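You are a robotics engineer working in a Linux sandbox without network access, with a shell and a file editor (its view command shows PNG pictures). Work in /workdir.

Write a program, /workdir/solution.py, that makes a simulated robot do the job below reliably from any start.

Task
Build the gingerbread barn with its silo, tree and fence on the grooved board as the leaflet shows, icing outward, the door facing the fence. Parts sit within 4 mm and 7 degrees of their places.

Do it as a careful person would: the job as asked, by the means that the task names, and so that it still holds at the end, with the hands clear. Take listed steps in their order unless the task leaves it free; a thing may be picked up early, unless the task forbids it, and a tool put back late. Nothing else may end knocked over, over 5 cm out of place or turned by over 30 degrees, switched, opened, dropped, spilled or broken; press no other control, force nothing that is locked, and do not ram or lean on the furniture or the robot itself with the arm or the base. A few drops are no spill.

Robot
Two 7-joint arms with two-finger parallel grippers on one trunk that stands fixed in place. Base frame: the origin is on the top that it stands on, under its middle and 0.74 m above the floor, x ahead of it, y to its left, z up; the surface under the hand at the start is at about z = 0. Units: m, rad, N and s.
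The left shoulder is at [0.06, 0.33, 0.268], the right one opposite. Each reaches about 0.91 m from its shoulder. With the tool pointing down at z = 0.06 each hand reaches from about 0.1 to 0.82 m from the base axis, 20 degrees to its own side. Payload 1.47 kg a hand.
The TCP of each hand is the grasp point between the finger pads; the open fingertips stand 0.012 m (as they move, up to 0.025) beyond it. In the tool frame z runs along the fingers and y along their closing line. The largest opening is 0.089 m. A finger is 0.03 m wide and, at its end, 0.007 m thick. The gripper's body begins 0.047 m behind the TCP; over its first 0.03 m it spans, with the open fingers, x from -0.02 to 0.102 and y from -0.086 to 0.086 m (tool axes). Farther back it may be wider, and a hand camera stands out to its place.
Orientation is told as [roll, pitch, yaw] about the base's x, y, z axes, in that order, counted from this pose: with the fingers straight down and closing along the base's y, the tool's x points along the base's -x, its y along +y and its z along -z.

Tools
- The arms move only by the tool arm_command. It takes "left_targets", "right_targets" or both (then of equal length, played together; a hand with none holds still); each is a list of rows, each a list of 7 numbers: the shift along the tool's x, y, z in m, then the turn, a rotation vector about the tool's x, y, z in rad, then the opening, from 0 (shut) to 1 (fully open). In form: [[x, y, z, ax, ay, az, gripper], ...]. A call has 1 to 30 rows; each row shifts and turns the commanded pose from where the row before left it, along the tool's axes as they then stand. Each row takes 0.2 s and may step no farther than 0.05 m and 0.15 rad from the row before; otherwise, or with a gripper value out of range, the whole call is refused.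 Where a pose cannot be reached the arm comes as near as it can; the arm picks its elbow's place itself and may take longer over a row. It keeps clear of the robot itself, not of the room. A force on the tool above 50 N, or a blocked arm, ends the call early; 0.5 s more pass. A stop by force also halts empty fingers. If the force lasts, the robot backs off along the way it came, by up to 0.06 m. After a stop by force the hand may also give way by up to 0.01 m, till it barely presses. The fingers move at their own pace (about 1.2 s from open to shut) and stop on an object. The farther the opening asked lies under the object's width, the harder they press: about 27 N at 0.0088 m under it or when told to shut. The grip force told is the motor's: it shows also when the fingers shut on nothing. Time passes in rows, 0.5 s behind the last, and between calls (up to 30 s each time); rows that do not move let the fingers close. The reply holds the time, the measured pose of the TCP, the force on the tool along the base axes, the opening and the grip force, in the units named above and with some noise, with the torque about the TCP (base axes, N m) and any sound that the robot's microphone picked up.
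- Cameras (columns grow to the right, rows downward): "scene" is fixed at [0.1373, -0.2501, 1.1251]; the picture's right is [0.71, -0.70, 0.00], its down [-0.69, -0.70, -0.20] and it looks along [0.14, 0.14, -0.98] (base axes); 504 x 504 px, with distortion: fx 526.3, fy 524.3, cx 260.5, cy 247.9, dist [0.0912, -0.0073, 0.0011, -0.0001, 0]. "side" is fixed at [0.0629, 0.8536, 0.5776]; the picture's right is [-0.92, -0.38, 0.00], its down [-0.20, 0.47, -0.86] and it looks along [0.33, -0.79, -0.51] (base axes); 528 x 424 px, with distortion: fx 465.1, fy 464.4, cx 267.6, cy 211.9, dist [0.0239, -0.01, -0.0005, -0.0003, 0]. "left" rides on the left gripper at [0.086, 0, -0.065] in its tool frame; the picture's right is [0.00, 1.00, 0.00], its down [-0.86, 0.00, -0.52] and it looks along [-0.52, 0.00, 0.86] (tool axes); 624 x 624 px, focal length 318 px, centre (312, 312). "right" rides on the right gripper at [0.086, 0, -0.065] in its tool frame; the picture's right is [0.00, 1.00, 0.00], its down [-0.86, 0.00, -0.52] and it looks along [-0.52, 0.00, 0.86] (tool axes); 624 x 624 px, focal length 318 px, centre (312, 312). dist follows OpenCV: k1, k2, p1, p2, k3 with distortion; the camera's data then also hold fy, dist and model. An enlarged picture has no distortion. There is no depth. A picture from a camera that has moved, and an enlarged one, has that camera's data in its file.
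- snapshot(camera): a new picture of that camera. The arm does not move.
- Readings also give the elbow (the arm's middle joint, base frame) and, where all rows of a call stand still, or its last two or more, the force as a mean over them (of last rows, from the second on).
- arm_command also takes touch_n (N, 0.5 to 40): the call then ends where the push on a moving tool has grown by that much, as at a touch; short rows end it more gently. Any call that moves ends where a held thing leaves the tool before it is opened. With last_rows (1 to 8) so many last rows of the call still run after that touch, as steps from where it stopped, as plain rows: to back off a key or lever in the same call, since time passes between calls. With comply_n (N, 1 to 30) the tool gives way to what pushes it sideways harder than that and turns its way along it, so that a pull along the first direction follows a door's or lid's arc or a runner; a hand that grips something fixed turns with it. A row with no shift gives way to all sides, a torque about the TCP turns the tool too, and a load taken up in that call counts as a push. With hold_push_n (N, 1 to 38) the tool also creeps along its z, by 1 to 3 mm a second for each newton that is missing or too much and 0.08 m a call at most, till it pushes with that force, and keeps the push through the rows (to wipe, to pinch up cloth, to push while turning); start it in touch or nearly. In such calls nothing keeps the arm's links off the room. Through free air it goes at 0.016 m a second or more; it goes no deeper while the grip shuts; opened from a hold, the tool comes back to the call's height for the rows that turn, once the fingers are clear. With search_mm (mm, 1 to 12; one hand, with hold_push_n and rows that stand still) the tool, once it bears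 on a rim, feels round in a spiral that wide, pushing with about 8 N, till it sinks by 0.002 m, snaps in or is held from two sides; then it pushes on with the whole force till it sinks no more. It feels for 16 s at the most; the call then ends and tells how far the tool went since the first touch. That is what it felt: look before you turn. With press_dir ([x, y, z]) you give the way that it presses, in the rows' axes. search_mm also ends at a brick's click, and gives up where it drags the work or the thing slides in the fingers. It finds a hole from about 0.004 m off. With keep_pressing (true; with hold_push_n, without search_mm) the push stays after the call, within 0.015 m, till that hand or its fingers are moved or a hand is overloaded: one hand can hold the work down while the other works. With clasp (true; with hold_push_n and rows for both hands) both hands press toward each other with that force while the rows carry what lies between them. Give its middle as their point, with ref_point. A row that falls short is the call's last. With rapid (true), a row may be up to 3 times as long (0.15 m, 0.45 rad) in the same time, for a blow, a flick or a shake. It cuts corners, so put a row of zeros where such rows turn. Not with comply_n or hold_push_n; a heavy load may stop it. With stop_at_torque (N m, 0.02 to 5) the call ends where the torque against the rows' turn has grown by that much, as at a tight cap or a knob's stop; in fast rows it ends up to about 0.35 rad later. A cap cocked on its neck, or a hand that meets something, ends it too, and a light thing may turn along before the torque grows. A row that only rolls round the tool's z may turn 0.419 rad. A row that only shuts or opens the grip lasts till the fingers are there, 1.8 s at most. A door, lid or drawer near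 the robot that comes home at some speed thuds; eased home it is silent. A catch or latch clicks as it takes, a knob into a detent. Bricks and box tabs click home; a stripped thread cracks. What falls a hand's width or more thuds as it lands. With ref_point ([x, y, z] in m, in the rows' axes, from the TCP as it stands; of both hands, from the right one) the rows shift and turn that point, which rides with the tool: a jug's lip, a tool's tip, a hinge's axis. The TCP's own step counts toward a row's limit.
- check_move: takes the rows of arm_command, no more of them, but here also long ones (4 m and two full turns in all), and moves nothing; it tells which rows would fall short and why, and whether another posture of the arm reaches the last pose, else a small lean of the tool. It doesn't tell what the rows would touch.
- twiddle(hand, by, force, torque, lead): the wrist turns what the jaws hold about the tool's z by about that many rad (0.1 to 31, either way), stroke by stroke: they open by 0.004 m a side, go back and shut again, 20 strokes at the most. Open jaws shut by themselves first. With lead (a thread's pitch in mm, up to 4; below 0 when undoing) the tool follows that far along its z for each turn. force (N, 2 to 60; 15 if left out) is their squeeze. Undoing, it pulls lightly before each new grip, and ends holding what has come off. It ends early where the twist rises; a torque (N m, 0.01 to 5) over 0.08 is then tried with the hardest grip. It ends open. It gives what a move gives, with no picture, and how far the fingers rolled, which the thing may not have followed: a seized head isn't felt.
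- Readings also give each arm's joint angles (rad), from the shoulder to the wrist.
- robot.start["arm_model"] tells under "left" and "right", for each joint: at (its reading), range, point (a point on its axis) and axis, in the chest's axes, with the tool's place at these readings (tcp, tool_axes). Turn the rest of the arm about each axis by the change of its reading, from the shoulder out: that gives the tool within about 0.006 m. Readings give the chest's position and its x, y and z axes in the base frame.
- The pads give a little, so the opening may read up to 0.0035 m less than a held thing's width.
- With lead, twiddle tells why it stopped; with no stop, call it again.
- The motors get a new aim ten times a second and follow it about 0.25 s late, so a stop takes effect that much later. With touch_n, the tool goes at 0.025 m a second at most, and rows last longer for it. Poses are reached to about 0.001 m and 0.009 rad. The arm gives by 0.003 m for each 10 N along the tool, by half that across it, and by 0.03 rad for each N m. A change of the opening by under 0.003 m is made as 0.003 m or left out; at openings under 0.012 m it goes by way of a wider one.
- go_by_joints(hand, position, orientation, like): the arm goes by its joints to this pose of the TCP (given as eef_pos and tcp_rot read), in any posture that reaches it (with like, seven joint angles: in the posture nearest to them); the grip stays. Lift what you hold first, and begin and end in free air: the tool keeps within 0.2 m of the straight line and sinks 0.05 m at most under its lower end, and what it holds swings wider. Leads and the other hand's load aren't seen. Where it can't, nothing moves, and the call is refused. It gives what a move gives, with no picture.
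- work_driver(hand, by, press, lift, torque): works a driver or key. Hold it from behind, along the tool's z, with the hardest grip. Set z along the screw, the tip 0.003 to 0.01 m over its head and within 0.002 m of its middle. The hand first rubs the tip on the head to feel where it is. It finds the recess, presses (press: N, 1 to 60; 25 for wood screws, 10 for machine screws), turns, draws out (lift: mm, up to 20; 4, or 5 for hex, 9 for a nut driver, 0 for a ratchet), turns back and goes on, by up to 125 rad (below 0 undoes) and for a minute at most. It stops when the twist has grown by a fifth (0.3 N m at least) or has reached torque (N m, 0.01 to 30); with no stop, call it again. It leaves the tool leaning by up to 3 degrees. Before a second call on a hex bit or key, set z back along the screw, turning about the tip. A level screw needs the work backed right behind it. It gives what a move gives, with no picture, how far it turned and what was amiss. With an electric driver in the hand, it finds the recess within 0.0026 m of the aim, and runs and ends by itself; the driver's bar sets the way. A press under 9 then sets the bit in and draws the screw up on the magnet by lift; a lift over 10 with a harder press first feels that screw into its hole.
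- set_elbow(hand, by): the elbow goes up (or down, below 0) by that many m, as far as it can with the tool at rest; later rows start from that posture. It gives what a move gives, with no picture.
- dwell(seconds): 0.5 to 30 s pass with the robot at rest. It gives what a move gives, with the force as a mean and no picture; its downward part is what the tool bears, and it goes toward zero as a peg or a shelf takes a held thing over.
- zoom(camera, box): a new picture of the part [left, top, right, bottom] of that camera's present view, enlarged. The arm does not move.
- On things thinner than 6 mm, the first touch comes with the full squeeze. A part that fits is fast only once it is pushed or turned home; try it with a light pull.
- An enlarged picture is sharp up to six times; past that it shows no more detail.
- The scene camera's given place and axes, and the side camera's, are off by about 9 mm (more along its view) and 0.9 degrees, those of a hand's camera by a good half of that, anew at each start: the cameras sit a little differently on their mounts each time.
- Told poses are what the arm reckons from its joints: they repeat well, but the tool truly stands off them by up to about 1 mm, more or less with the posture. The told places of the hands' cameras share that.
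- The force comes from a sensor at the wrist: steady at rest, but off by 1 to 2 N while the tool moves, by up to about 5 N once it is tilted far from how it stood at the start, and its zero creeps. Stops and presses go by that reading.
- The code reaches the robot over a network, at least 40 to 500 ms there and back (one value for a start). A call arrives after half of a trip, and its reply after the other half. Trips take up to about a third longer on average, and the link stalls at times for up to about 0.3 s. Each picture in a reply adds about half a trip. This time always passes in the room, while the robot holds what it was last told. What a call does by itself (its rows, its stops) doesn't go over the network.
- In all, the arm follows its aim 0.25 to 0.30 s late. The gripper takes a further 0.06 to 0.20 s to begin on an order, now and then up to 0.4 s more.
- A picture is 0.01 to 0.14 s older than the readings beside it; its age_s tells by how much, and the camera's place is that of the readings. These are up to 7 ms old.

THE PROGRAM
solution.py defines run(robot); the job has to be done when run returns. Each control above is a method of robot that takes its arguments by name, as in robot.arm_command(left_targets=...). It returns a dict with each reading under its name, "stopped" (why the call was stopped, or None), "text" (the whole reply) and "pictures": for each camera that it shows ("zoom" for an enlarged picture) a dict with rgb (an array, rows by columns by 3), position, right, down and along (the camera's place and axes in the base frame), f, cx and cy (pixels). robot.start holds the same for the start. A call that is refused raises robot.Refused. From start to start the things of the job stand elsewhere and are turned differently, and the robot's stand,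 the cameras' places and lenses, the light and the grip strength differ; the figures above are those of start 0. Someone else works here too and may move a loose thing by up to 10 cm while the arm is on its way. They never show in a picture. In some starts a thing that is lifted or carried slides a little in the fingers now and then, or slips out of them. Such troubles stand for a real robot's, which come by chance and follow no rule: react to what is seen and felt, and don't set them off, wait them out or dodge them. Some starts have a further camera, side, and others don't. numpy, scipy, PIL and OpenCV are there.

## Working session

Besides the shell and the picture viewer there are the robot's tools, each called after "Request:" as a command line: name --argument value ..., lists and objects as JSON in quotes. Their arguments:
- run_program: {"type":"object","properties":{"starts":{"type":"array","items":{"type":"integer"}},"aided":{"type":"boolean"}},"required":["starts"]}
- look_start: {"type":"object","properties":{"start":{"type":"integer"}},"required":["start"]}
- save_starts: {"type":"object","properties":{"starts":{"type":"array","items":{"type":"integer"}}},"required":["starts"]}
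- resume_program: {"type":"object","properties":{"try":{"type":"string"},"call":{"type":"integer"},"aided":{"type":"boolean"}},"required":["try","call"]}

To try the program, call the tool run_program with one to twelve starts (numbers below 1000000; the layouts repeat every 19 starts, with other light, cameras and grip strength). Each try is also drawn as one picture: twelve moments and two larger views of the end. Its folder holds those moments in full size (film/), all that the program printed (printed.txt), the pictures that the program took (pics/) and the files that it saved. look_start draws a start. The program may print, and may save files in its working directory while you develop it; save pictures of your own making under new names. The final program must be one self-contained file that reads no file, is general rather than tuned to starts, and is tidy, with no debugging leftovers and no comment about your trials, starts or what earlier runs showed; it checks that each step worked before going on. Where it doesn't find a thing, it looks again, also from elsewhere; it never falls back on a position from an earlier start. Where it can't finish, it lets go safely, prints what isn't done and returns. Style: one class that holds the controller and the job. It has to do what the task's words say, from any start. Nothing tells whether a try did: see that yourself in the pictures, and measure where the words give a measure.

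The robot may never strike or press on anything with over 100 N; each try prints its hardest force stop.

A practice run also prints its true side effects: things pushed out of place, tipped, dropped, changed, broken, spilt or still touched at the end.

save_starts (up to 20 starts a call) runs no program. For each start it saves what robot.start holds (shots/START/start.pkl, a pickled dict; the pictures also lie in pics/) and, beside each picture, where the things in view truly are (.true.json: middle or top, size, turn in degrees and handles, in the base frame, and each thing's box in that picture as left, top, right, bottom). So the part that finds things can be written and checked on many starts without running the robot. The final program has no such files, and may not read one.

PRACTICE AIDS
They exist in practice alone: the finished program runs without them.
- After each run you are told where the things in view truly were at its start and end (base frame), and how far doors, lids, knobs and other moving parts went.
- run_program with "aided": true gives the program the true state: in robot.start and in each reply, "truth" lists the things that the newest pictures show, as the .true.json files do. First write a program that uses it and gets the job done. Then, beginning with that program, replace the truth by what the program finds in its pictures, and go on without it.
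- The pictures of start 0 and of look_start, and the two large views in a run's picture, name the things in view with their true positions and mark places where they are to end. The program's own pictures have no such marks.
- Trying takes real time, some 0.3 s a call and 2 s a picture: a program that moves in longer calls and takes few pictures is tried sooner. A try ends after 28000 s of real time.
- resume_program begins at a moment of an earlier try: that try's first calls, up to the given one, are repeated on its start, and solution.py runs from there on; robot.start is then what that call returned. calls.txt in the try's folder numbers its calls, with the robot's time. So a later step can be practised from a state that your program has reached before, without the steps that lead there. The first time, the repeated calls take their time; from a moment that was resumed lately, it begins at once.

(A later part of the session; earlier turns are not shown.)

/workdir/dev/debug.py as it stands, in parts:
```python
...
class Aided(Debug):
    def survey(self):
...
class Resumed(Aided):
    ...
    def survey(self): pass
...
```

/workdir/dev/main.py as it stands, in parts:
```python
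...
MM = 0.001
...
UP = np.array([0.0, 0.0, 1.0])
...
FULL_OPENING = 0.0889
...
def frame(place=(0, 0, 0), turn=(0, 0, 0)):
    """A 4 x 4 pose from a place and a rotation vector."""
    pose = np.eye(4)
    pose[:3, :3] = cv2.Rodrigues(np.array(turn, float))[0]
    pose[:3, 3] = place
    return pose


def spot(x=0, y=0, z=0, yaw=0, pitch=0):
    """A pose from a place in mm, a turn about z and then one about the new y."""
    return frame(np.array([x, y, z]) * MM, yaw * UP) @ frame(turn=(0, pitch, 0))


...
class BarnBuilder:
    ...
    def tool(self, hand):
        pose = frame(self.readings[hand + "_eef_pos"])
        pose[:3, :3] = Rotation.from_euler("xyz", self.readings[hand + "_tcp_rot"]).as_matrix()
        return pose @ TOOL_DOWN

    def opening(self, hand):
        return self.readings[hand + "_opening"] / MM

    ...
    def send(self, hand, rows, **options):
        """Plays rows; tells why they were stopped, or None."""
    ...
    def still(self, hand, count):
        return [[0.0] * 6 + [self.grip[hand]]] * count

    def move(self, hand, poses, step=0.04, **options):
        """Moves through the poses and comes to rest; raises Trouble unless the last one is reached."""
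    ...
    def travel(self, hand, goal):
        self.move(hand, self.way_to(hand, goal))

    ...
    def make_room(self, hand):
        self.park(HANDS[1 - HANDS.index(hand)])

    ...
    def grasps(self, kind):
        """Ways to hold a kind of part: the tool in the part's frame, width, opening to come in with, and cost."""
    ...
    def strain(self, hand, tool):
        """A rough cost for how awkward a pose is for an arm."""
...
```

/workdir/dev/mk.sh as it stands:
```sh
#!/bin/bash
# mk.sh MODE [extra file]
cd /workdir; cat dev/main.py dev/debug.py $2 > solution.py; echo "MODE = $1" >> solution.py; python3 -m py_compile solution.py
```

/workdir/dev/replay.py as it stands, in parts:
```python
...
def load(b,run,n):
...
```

View /tmp/m.png

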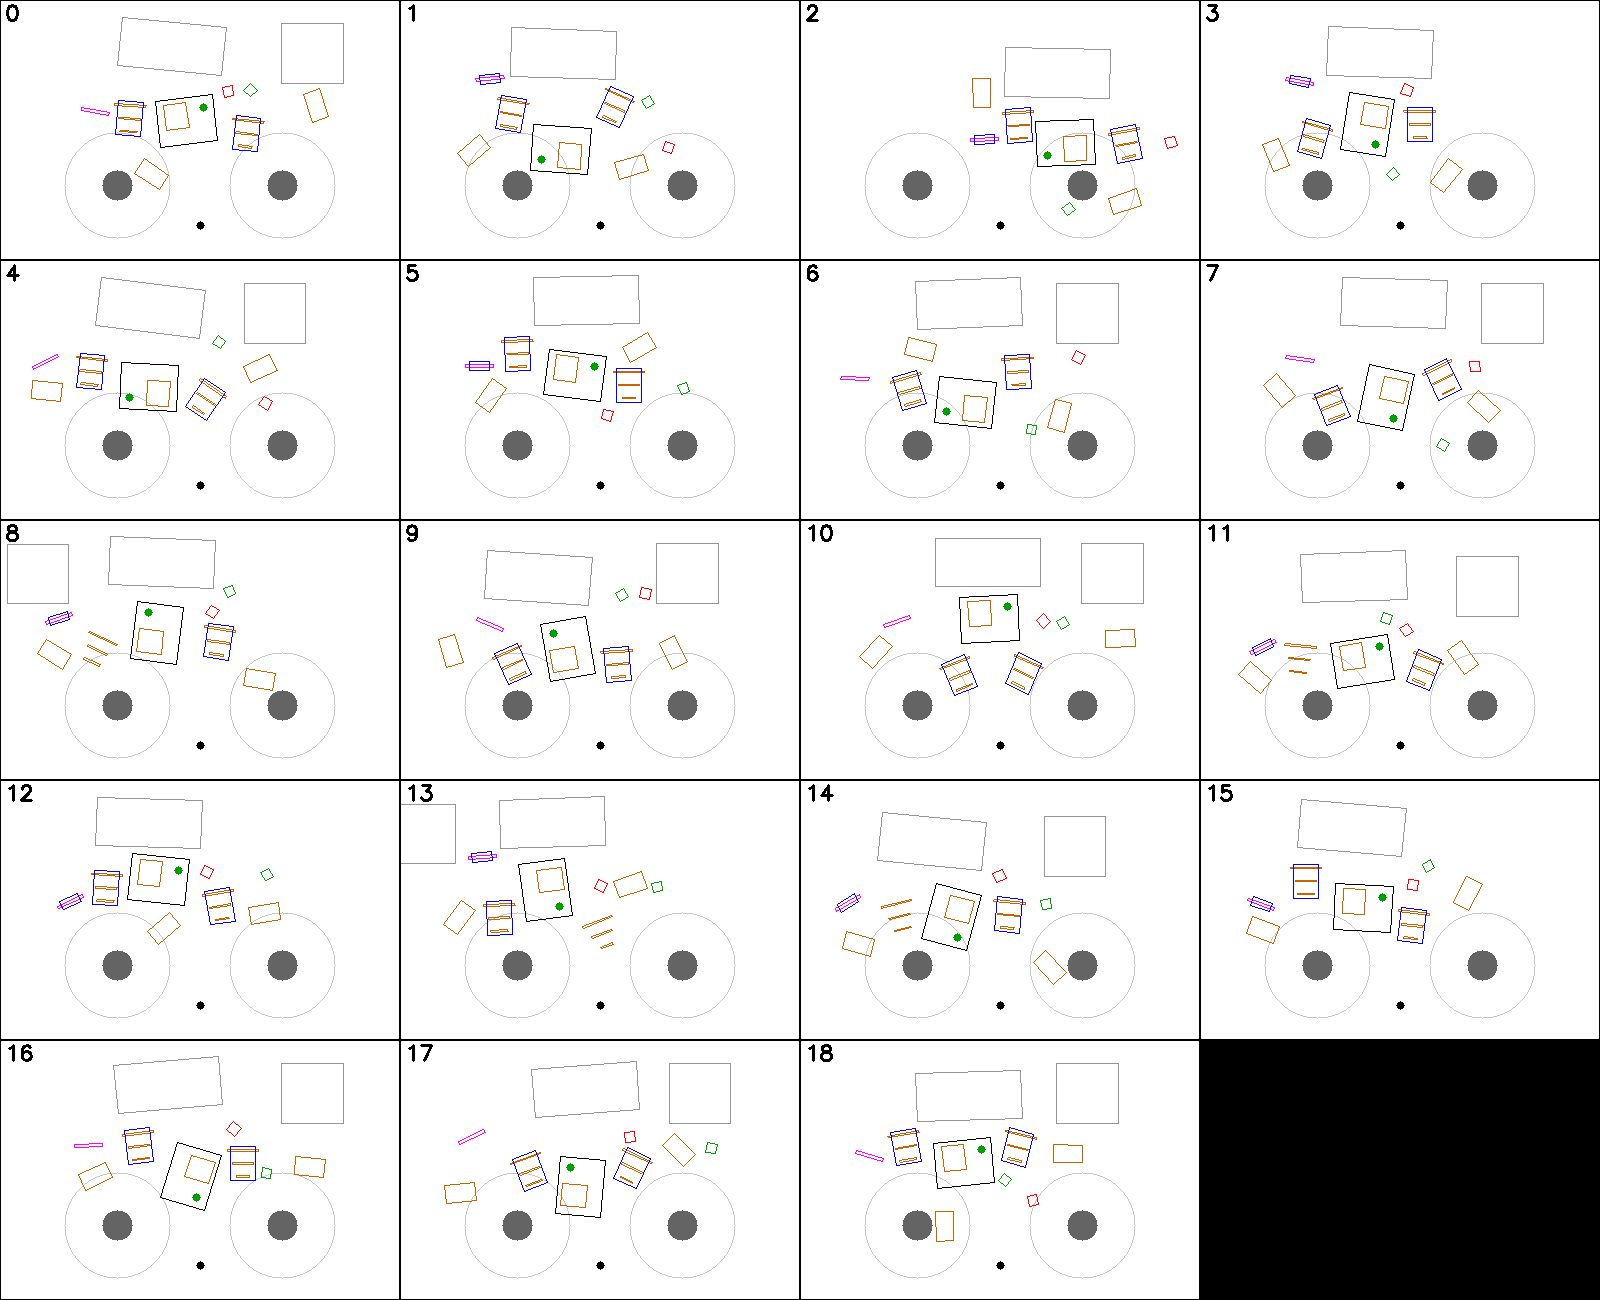

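```bash
cd /workdir && cat dev/x_grip2.py; sed 's/  */ /g' runs/024_start0/printed.txt | cut -c1-200 | grep -v "^ *\[.*\(refine\|plan\|arm_command\|check_move\)" | head -40; sed 's/  */ /g' runs/023_start0/printed.txt | cut -c1-200 | grep -v "^ *\[.*\(refine\|plan\|arm_command\|check_move\)" | head -50
```

```text
RESUME="/workdir/runs/018_start0/state0043_window_gable.pkl"
class X(Resumed):
    def go(self, hand, openings, jog=0.0):
        self.grip[hand] = openings[-1] * MM / FULL_OPENING
        t = self.readings["t"]
        self.send(hand, [[0.0, 0.0, jog * (-1) ** k, 0.0, 0.0, 0.0, o * MM / FULL_OPENING] for k, o in enumerate(openings)])
        return f"{self.opening(hand):.1f}/{self.readings[hand + '_grasp_force']:.1f}({self.readings['t'] - t:.1f}s)"
    def build(self):
        for hand, name in (("right", "window gable"), ("left", "door gable")):
            part = [t for t in self.things if t.name == name][0]
            grasp = min([g for g in self.grasps(part.kind) if g.cost == 0], key=lambda g: self.strain(hand, part.pose @ g.pose))
            self.make_room(hand)
            self.grip[hand] = 22 * MM / FULL_OPENING
            self.travel(hand, part.pose @ grasp.pose @ spot(z=-100))
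            self.refine([self.look(hand, self.corners(part))], part)
            self.move(hand, [part.pose @ grasp.pose], 0.01)
            for wide, asks, jog in ([(22, [3.8] * 4, 0.0002)] * 12 if hand == "right" else [(22, [5.8], 0)] * 4 + [(22, [4.6], 0)] * 8):
                self.go(hand, [wide] * 3)
                print(wide, asks, self.go(hand, asks, jog), self.go(hand, asks[-1:] * 4))
            self.go(hand, [22] * 3)
            self.move(hand, [frame(0.08 * UP) @ self.tool(hand)])
22 [3.8, 3.8, 3.8, 3.8] 6.1/21.9(1.8s) 6.1/22.0(1.3s)
22 [3.8, 3.8, 3.8, 3.8] 6.1/4.9(1.8s) 6.1/5.6(1.4s)
22 [3.8, 3.8, 3.8, 3.8] 6.1/4.8(1.8s) 6.1/5.8(1.4s)
22 [3.8, 3.8, 3.8, 3.8] 6.1/5.4(1.7s) 6.1/5.6(1.4s)
22 [3.8, 3.8, 3.8, 3.8] 6.1/5.8(1.8s) 6.1/4.7(1.4s)
22 [3.8, 3.8, 3.8, 3.8] 6.1/4.9(1.7s) 6.1/5.5(1.4s)
22 [3.8, 3.8, 3.8, 3.8] 6.1/5.7(1.8s) 6.1/5.0(1.4s)
22 [3.8, 3.8, 3.8, 3.8] 6.1/5.5(2.2s) 6.1/4.9(1.4s)
22 [3.8, 3.8, 3.8, 3.8] 6.1/4.8(1.8s) 6.1/5.5(1.4s)
22 [3.8, 3.8, 3.8, 3.8] 6.1/5.2(1.8s) 6.1/5.1(1.4s)
22 [3.8, 3.8, 3.8, 3.8] 6.1/5.0(1.8s) 6.1/5.0(1.3s)
22 [3.8, 3.8, 3.8, 3.8] 6.1/5.1(1.8s) 6.1/4.9(1.4s)
22 [5.8] 6.8/2.2(1.2s) 6.8/2.3(1.4s)
22 [5.8] 6.8/2.9(1.2s) 6.8/3.2(1.4s)
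22 [5.8] 6.8/3.1(1.2s) 6.8/2.8(1.3s)
22 [5.8] 6.8/3.3(1.2s) 6.8/3.7(1.4s)
22 [4.6] 6.5/22.9(1.7s) 6.5/22.8(1.4s)
22 [4.6] 6.5/5.4(1.2s) 6.5/5.3(1.5s)
22 [4.6] 6.5/5.4(1.2s) 6.5/5.1(1.4s)
22 [4.6] 6.5/4.4(1.5s) 6.5/4.8(1.4s)
22 [4.6] 6.5/4.5(1.2s) 6.5/4.4(1.4s)
22 [4.6] 6.5/4.7(1.2s) 6.5/4.6(1.3s)
22 [4.6] 6.5/4.5(1.2s) 6.5/4.3(1.4s)
22 [4.6] 6.5/4.4(1.2s) 6.5/4.7(1.4s)
cpu 0.728357688
22 [3.5] 6.8/8.9(1.2s) 6.8/8.8(1.0s) 6.8/9.4(1.5s)
22 [3.5] 5.7/23.2(1.7s) 5.7/23.4(1.0s) 5.7/23.8(1.6s)
22 [3.5] 6.1/5.5(1.3s) 6.1/5.3(1.0s) 6.1/4.8(1.5s)
22 [2.8] 6.1/10.6(1.2s) 6.1/10.4(1.0s) 6.1/10.0(1.6s)
22 [2.8] 6.1/9.8(1.1s) 6.1/9.7(1.0s) 6.1/10.3(1.6s)
22 [2.8] 6.1/10.5(1.2s) 6.1/10.5(1.0s) 6.1/9.8(1.5s)
13 [3.5] 6.1/5.4(1.0s) 6.1/4.7(1.0s) 6.1/5.1(1.6s)
13 [3.5] 6.1/4.8(1.6s) 6.1/5.0(0.9s) 6.1/4.7(1.6s)
13 [3.5] 6.1/5.0(1.2s) 6.1/5.4(1.0s) 6.1/5.0(1.6s)
22 [19, 16, 13, 10, 7, 3.5] 6.1/4.7(2.0s) 6.1/4.5(1.0s) 6.1/4.0(1.6s)
22 [19, 16, 13, 10, 7, 3.5] 6.1/6.8(2.2s) 6.1/6.8(0.9s) 6.1/6.2(1.6s)
22 [4.5] 6.1/5.7(1.2s) 6.1/5.3(1.0s) 6.1/5.3(1.6s)
22 [4.5] 6.1/5.0(1.1s) 6.1/4.8(1.0s) 6.1/5.7(1.6s)
22 [4.5] 6.1/4.9(1.2s) 6.1/5.0(1.0s) 6.1/5.1(1.6s)
22 [3.5] 6.5/24.2(1.7s) 6.5/23.8(1.0s) 6.5/23.8(1.6s)
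22 [3.5] 6.1/25.7(2.1s) 6.1/25.8(1.0s) 6.1/25.7(1.6s)
22 [3.5] 6.5/5.5(1.1s) 6.5/5.3(1.0s) 6.5/6.0(1.6s)
22 [2.8] 6.5/10.6(1.2s) 6.5/10.2(1.0s) 6.5/10.0(1.6s)
22 [2.8] 6.5/10.4(1.1s) 6.5/10.6(1.0s) 6.5/9.9(1.6s)
22 [2.8] 6.5/10.2(1.2s) 6.5/9.9(0.9s) 6.5/10.6(1.6s)
13 [3.5] 6.5/5.6(1.0s) 6.5/5.7(1.0s) 6.5/5.1(1.6s)
13 [3.5] 6.5/4.9(1.1s) 6.5/5.3(1.0s) 6.5/5.8(1.6s)
13 [3.5] 6.5/5.4(1.2s) 6.5/5.0(0.9s) 6.5/4.9(1.6s)
22 [19, 16, 13, 10, 7, 3.5] 6.5/5.9(1.8s) 6.5/5.8(1.0s) 6.5/5.6(1.6s)
22 [19, 16, 13, 10, 7, 3.5] 6.1/25.5(1.9s) 6.1/25.5(1.0s) 6.1/25.6(1.6s)
22 [4.5] 6.5/4.6(1.2s) 6.5/5.1(1.0s) 6.5/5.1(1.7s)
22 [4.5] 6.5/5.6(1.6s) 6.5/5.4(0.9s) 6.5/5.5(1.6s)
22 [4.5] 6.5/5.4(1.2s) 6.5/5.3(1.0s) 6.5/5.2(1.6s)
cpu 0.659986487
```

```bash
cd /workdir && cat > dev/x_grip3.py <<'E'
QUIET = True
class X(Aided):
    def go(self, hand, opening):
        self.grip[hand] = opening * MM / FULL_OPENING
        t = self.readings["t"]
        self.send(hand, self.still(hand, 1))
        return self.readings[hand + '_grasp_force']
    def build(self):
        self.survey()
        for hand, name in (("right", "window gable"), ("left", "door gable")):
            part = [t for t in self.things if t.name == name][0]
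            grasp = min([g for g in self.grasps(part.kind) if g.cost == 0], key=lambda g: self.strain(hand, part.pose @ g.pose))
            self.make_room(hand)
            self.grip[hand] = 22 * MM / FULL_OPENING
            self.travel(hand, part.pose @ grasp.pose @ spot(z=-100))
            self.move(hand, [part.pose @ grasp.pose], 0.01)
            out = []
            self.go(hand, 5.8)
            f0 = self.robot.dwell(seconds=0.5)[hand + "_contact_force"][2]
            self.move(hand, [frame(0.003 * UP) @ self.tool(hand)])
            f1 = self.robot.dwell(seconds=0.5)[hand + "_contact_force"][2]
            fs = []
            for k in range(5):
                self.send(hand, [[0, 0, 0.0016, 0, 0, 0, self.grip[hand]]] + self.still(hand, 3))
                fs.append(round(self.readings[hand + "_contact_force"][2] - f0, 1))
            print(hand, "grip", self.readings[hand + '_grasp_force'], "weight", round(f1 - f0, 2), "push", fs)
            done = False
            for ask in (5.8, 5.5, 5.2, 4.9, 4.6, 4.3):
                for k in range(5):
                    self.go(hand, 22)
                    f = self.go(hand, ask)
                    out.append(f"{f:.0f}")
                    if f > 14: done = True; break
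                out.append(f"<{ask}:{self.opening(hand):.1f}")
                if done: break
            print(" ".join(out))
            self.go(hand, 22)
            self.move(hand, [frame(0.08 * UP) @ self.tool(hand)])
E
dev/mk.sh X dev/x_grip3.py
```

```text
(no output)
```

Request:
run_program --starts '[0,5,15]' --aided true

```text
start 0: the program ran to its end; ended at 161 s after 107 calls; force stops 0; side effects: none; picture: runs/025_start0/film.png
truly, at the start (base frame, m): grooved cake board middle [0.315, 0.054, 0.01], turned -83.0 degrees; door gable middle [0.377, 0.279, 0.055], turned -94.0 degrees; window gable middle [0.317, -0.193, 0.055], turned -96.0 degrees; gingerbread wall middle [0.325, 0.282, 0.034], turned -94.0 degrees; gingerbread roof middle [0.103, 0.193, 0.012], turned -34.0 degrees; gingerbread wall middle [0.265, -0.187, 0.034], turned -96.0 degrees; gingerbread roof middle [0.378, -0.464, 0.012], turned -71.0 degrees; peppermint stick middle [0.353, 0.419, 0.02], turned 170.0 degrees; gingerbread silo middle [0.439, -0.202, 0.043], turned -44.0 degrees; candy dome middle [0.434, -0.113, 0.015], turned -171.0 degrees; gingerbread tree middle [0.214, -0.181, 0.044], turned -96.0 degrees; gingerbread fence middle [0.274, 0.286, 0.025], turned -94.0 degrees; gingerbread leaflet middle [0.614, 0.113, 0.133], turned -96.0 degrees; biscuit rest middle [0.265, -0.187, 0.009], turned -96.0 degrees; biscuit rest middle [0.325, 0.282, 0.009], turned -94.0 degrees; mixing bowl middle [0.585, -0.45, 0.058], turned -90.0 degrees
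truly, at the end (base frame, m): grooved cake board middle [0.315, 0.054, 0.01], turned -83.0 degrees; door gable middle [0.377, 0.278, 0.055], turned -94.0 degrees; window gable middle [0.318, -0.192, 0.055], turned -96.0 degrees; gingerbread wall middle [0.325, 0.282, 0.034], turned -94.0 degrees; gingerbread roof middle [0.103, 0.193, 0.012], turned -34.0 degrees; gingerbread wall middle [0.266, -0.187, 0.034], turned -96.0 degrees; gingerbread roof middle [0.378, -0.464, 0.012], turned -71.0 degrees; peppermint stick middle [0.353, 0.419, 0.02], turned 170.0 degrees; gingerbread silo middle [0.439, -0.202, 0.043], turned -44.0 degrees; candy dome middle [0.434, -0.113, 0.015], turned -171.0 degrees; gingerbread tree middle [0.214, -0.181, 0.044], turned -96.0 degrees; gingerbread fence middle [0.274, 0.286, 0.025], turned -94.0 degrees; biscuit rest middle [0.325, 0.282, 0.009], turned -94.0 degrees; candy rest middle [0.353, 0.419, 0.01], turned -100.0 degrees; gingerbread leaflet middle [0.614, 0.113, 0.133], turned -96.0 degrees; enamel dough pan middle [0.585, 0.55, 0.038], turned -90.0 degrees
['board', 'dome', 'door gable', 'fence', 'gingerbread leaflet', 'mixing bowl', 'rack', 'rack', 'rest', 'roof', 'roof', 'silo', 'stick', 'tree', 'wall', 'wall', 'window gable']
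right grip 25.9 weight -0.8 push [-0.4, -0.3, 2.8, 8.0, 12.0]
0 0 0 0 0 <5.8:6.8 1 0 0 0 0 <5.5:6.5 3 0 0 0 4 <5.2:5.7 5 5 4 5 5 <4.9:5.7 4 4 5 5 5 <4.6:5.7 5 5 5 5 5 <4.3:5.7
left grip 26.5 weight -0.7 push [-0.4, 0.8, 2.3, 3.3, 5.8]
1 4 0 3 0 <5.8:6.5 3 24 <5.5:6.1
cpu 0.589020831

start 5: the program ran to its end; ended at 145 s after 88 calls; force stops 0; side effects: none; picture: runs/025_start5/film.png
truly, at the start (base frame, m): grooved cake board middle [0.338, 0.101, 0.01], turned -97.0 degrees; door gable middle [0.477, 0.331, 0.055], turned -88.0 degrees; window gable middle [0.352, -0.115, 0.055], turned -90.0 degrees; gingerbread wall middle [0.425, 0.329, 0.034], turned -88.0 degrees; gingerbread roof middle [0.257, 0.437, 0.012], turned 54.0 degrees; gingerbread wall middle [0.3, -0.115, 0.034], turned -90.0 degrees; gingerbread roof middle [0.45, -0.157, 0.012], turned -151.0 degrees; peppermint stick middle [0.376, 0.483, 0.02], turned 179.0 degrees; gingerbread silo middle [0.286, -0.335, 0.043], turned 111.0 degrees; candy dome middle [0.179, -0.029, 0.015], turned 73.0 degrees; gingerbread tree middle [0.248, -0.115, 0.044], turned -90.0 degrees; gingerbread fence middle [0.373, 0.328, 0.025], turned -88.0 degrees; biscuit rest middle [0.425, 0.329, 0.009], turned -88.0 degrees; biscuit rest middle [0.3, -0.115, 0.009], turned -90.0 degrees; candy rest middle [0.376, 0.483, 0.01], turned -91.0 degrees; gingerbread leaflet middle [0.639, 0.054, 0.133], turned -89.0 degrees
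truly, at the end (base frame, m): grooved cake board middle [0.338, 0.101, 0.01], turned -97.0 degrees; door gable middle [0.478, 0.331, 0.055], turned -88.0 degrees; window gable middle [0.352, -0.115, 0.055], turned -90.0 degrees; gingerbread wall middle [0.425, 0.329, 0.034], turned -88.0 degrees; gingerbread roof middle [0.257, 0.437, 0.012], turned 54.0 degrees; gingerbread wall middle [0.3, -0.115, 0.034], turned -90.0 degrees; gingerbread roof middle [0.45, -0.157, 0.012], turned -151.0 degrees; peppermint stick middle [0.376, 0.483, 0.02], turned 179.0 degrees; gingerbread silo middle [0.286, -0.335, 0.043], turned 111.0 degrees; candy dome middle [0.179, -0.029, 0.015], turned 73.0 degrees; gingerbread tree middle [0.248, -0.115, 0.044], turned -90.0 degrees; gingerbread fence middle [0.373, 0.328, 0.025], turned -88.0 degrees; biscuit rest middle [0.425, 0.329, 0.009], turned -88.0 degrees; candy rest middle [0.376, 0.483, 0.01], turned -91.0 degrees; enamel dough pan middle [0.585, 0.6, 0.038], turned -90.0 degrees; gingerbread leaflet middle [0.639, 0.054, 0.133], turned -89.0 degrees
['board', 'dome', 'door gable', 'fence', 'gingerbread leaflet', 'rack', 'rack', 'rest', 'roof', 'roof', 'silo', 'stick', 'tree', 'wall', 'wall', 'window gable']
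right grip 3.6 weight -0.6 push [-0.6, -0.5, 2.2, 3.0, 2.9]
4 4 4 4 5 <5.8:6.8 4 4 4 4 4 <5.5:6.8 4 4 4 4 4 <5.2:6.8 23 <4.9:6.4
left grip 22.0 weight -0.4 push [-0.5, -0.4, 3.8, 5.3, 9.0]
1 0 2 0 4 <5.8:6.4 1 4 2 3 1 <5.5:6.4 3 25 <5.2:6.0
cpu 0.596799845

start 15: the program ran to its end; ended at 221 s after 145 calls; force stops 0; side effects: none; picture: runs/025_start15/film.png
truly, at the start (base frame, m): grooved cake board middle [0.288, 0.147, 0.01], turned -93.0 degrees; door gable middle [0.448, 0.377, 0.055], turned -90.0 degrees; window gable middle [0.27, -0.055, 0.055], turned -97.0 degrees; gingerbread wall middle [0.396, 0.377, 0.034], turned -90.0 degrees; gingerbread roof middle [0.2, 0.548, 0.012], turned -20.0 degrees; gingerbread wall middle [0.218, -0.049, 0.034], turned -97.0 degrees; gingerbread roof middle [0.347, -0.271, 0.012], turned 63.0 degrees; peppermint stick middle [0.303, 0.555, 0.02], turned 160.0 degrees; gingerbread silo middle [0.456, -0.114, 0.043], turned -152.0 degrees; candy dome middle [0.381, -0.051, 0.015], turned 172.0 degrees; gingerbread tree middle [0.167, -0.043, 0.044], turned -97.0 degrees; gingerbread fence middle [0.344, 0.377, 0.025], turned -90.0 degrees; biscuit rest middle [0.396, 0.377, 0.009], turned -90.0 degrees; gingerbread leaflet middle [0.608, 0.193, 0.133], turned -95.0 degrees; biscuit rest middle [0.218, -0.049, 0.009], turned -97.0 degrees; candy rest middle [0.303, 0.555, 0.01], turned -110.0 degrees
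truly, at the end (base frame, m): grooved cake board middle [0.288, 0.147, 0.01], turned -93.0 degrees; door gable middle [0.448, 0.379, 0.055], turned -90.0 degrees; window gable middle [0.272, -0.055, 0.055], turned -97.0 degrees; gingerbread wall middle [0.396, 0.377, 0.034], turned -90.0 degrees; gingerbread roof middle [0.2, 0.548, 0.012], turned -20.0 degrees; gingerbread wall middle [0.219, -0.049, 0.034], turned -97.0 degrees; gingerbread roof middle [0.347, -0.271, 0.012], turned 63.0 degrees; peppermint stick middle [0.303, 0.555, 0.02], turned 160.0 degrees; gingerbread silo middle [0.456, -0.114, 0.043], turned -152.0 degrees; candy dome middle [0.381, -0.051, 0.015], turned 172.0 degrees; gingerbread tree middle [0.167, -0.043, 0.044], turned -97.0 degrees; gingerbread fence middle [0.344, 0.377, 0.025], turned -90.0 degrees; biscuit rest middle [0.396, 0.377, 0.009], turned -90.0 degrees; gingerbread leaflet middle [0.608, 0.193, 0.133], turned -95.0 degrees; candy rest middle [0.303, 0.555, 0.01], turned -110.0 degrees; enamel dough pan middle [0.585, 0.65, 0.038], turned -90.0 degrees
['board', 'dome', 'door gable', 'fence', 'gingerbread leaflet', 'rack', 'rack', 'rest', 'roof', 'roof', 'silo', 'stick', 'tree', 'wall', 'wall', 'window gable']
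right grip 26.9 weight -0.5 push [-0.6, 2.0, 5.6, 7.4, 12.3]
0 0 0 0 0 <5.8:6.1 0 2 0 0 0 <5.5:6.1 0 0 0 1 0 <5.2:6.1 5 5 5 5 4 <4.9:5.5 5 5 5 4 5 <4.6:5.5 5 5 5 4 5 <4.3:5.5
left grip 2.2 weight -0.5 push [-0.5, -0.5, 2.3, 2.4, 2.4]
3 4 3 4 4 <5.8:6.7 4 4 4 4 4 <5.5:6.7 4 4 4 4 4 <5.2:6.7 4 4 4 4 4 <4.9:6.7 4 4 4 4 4 <4.6:6.7 24 <4.3:6.4
cpu 0.596220944
```

```bash
cd /workdir
sed 's/  */ /g' runs/022_start4/printed.txt | cut -c1-220 | head -30; python3 - <<'E'
import pickle,numpy as np
np.set_printoptions(precision=3,suppress=True)
d=pickle.load(open('/workdir/shots/0/start.pkl','rb'))
print(d['text'][:1500])
E
```

```text
['board', 'dome', 'door gable', 'fence', 'gingerbread leaflet', 'mixing bowl', 'rack', 'rack', 'rest', 'roof', 'roof', 'silo', 'stick', 'tree', 'wall', 'wall', 'window gable']
[22 t=41.9] calibrated left 6 0.9035 [ 0.12 0.24 0.59 0. 0.02 -8.04 1.09 -2.2 0.89 0.15 -9.44 2.75]
 [28 check_move] right hand would fall short: row 7, 8, 9 (row 7: the arm is stretched; short by 0.028 m and 0.105 rad; no clear posture reaches the last pose from here)
 [32 check_move] right hand would fall short: row 3, 4, 5, 6, 7, 8, 9 (row 3: the arm would meet the other arm; short by 0.001 m and 0.07 rad; no clear posture reaches the last pose from 
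 [33 check_move] right hand would fall short: row 2, 3, 4, 5, 6, 7, 8, 9 (row 2: the arm would meet the other arm; short by 0.021 m and 0.07 rad; another posture of the arm reaches the la
 [34 check_move] right hand would fall short: row 2, 3, 4, 5, 6, 7, 8, 9 (row 2: the arm would meet the other arm; short by 0.006 m and 0.105 rad; no clear posture reaches the last pose f
 [35 check_move] right hand would fall short: row 2, 3, 4, 5, 6, 7, 8, 9 (row 2: the arm would meet the other arm; short by 0.036 m and 0.105 rad; another posture of the arm reaches the l
 [36 check_move] right hand would fall short: row 2, 3, 4, 5, 6, 7, 8, 9 (row 2: the arm would meet the other arm; short by 0.005 m and 0.035 rad; another posture of the arm reaches the l
 [37 check_move] right hand would fall short: row 2, 3, 4, 5, 6, 7, 8, 9, 10 (row 2: the arm would meet the other arm; short by 0.016 m and 0.105 rad; another posture of the arm reaches t
 [38 check_move] right hand would fall short: row 2, 3, 4, 5, 6, 7, 8, 9, 10 (row 2: the arm would meet the other arm; short by 0.019 m and 0.209 rad; no clear posture reaches the last po
 [39 check_move] right hand would fall short: row 2, 3, 4, 5, 6, 7, 8, 9, 10 (row 2: the arm would meet the other arm; short by 0.016 m and 0.105 rad; another posture of the arm reaches t
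 [40 check_move] right hand would fall short: row 2, 3, 4, 5, 6, 7, 8, 9, 10 (row 2: the arm would meet the other arm; short by 0.019 m and 0.209 rad; no clear posture reaches the last po
 [41 check_move] right hand would fall short: row 2, 3, 4, 5, 6, 7, 8, 9, 10 (row 2: the arm would meet the other arm; short by 0.006 m and 0.087 rad; another posture of the arm reaches t
 [42 check_move] right hand would fall short: row 2, 3, 4, 5, 6, 7, 8, 9, 10 (row 2: the arm would meet the other arm; short by 0.045 m and 0.332 rad; no clear posture reaches the last po
 [43 check_move] right hand would fall short: row 2, 3, 4, 5, 6, 7, 8, 9, 10 (row 2: the arm would meet the other arm; short by 0.028 m and 0.279 rad; another posture of the arm reaches t
 [44 check_move] right hand would fall short: row 2, 3, 4, 5, 6, 7, 8, 9, 10 (row 2: the arm would meet the other arm; short by 0.036 m and 0.332 rad; no clear posture reaches the last po
 [45 check_move] right hand would fall short: row 2, 3, 4, 5, 6, 7, 8, 9, 10 (row 2: the arm would meet the other arm; short by 0.009 m and 0.175 rad; another posture of the arm reaches t
 [46 check_move] right hand would fall short: row 2, 3, 4, 5, 6, 7, 8, 9, 10 (row 2: the arm would meet the other arm; short by 0.014 m and 0.332 rad; no clear posture reaches the last po
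 [47 check_move] right hand would fall short: row 2, 3, 4, 5, 6, 7, 8, 9, 10 (row 2: the arm would meet the other arm; short by 0.013 m and 0.454 rad; no clear posture reaches the last po
 [48 check_move] right hand would fall short: row 2, 3, 4, 5, 6, 7, 8, 9, 10 (row 2: the arm would meet the other arm; short by 0.031 m and 0.454 rad; another posture of the arm reaches t
 [49 check_move] right hand would fall short: row 2, 3, 4, 5, 6, 7, 8, 9, 10 (row 2: the arm would meet the other arm; short by 0.013 m and 0.454 rad; no clear posture reaches the last po
 [50 check_move] right hand would fall short: row 2, 3, 4, 5, 6, 7, 8, 9, 10 (row 2: the arm would meet the other arm; short by 0.031 m and 0.454 rad; another posture of the arm reaches t
 [51 check_move] right hand would fall short: row 2, 3, 4, 5, 6, 7, 8, 9, 10 (row 2: the arm would meet the other arm; short by 0.025 m and 0.454 rad; no clear posture reaches the last po
Traceback (most recent call last):
 File "solution.py", line 869, in run
 (cls or MODE)(spy).build()
 ~~~~~~~~~~~~~~~~~~~~~~~~^^
 File "solution.py", line 778, in build
 self.calibrate(hand)
 ~~~~~~~~~~~~~~^^^^^^
t: 0.0
left_eef_pos: [0.452, 0.0994, 0.2411]
left_tcp_rot: [0.0, 0.0, 0.0]
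left_contact_force: [0.0, 0.0, 0.0]
left_moment: [0.0, 0.0, 0.0]
left_opening: 0.0889
left_grasp_force: 0.0
left_joint angles: [0.471, -0.058, 0.059, 2.066, 0.003, 1.131, -2.613]
left_elbow: [0.09, 0.311, 0.5642]
right_eef_pos: [0.3839, -0.2587, 0.2934]
right_tcp_rot: [0.0, 0.0, 0.0]
right_contact_force: [0.0, 0.0, 0.0]
right_moment: [0.0, 0.0, 0.0]
right_opening: 0.0889
right_grasp_force: 0.0
right_joint angles: [1.269, -0.777, -0.759, 2.293, -0.506, 1.478, -2.417]
right_elbow: [0.0421, -0.511, 0.5039]
chest position: [-0.0, -0.0001, 0.2681]
chest axes: [[1.0, -0.0002, 0.0], [0.0002, 1.0, 0.0], [0.0, 0.0, 1.0]]
```

```bash
cd /workdir && python3 - <<'E'
import cv2,numpy as np
ims=[cv2.resize(cv2.imread(f'shots/{s}/pics/000_side.png'),(528,424)) for s in (0,1,2,4)]
cv2.imwrite('/tmp/m.png',np.vstack([np.hstack(ims[:2]),np.hstack(ims[2:])]))
E
```

```text
(no output)
```

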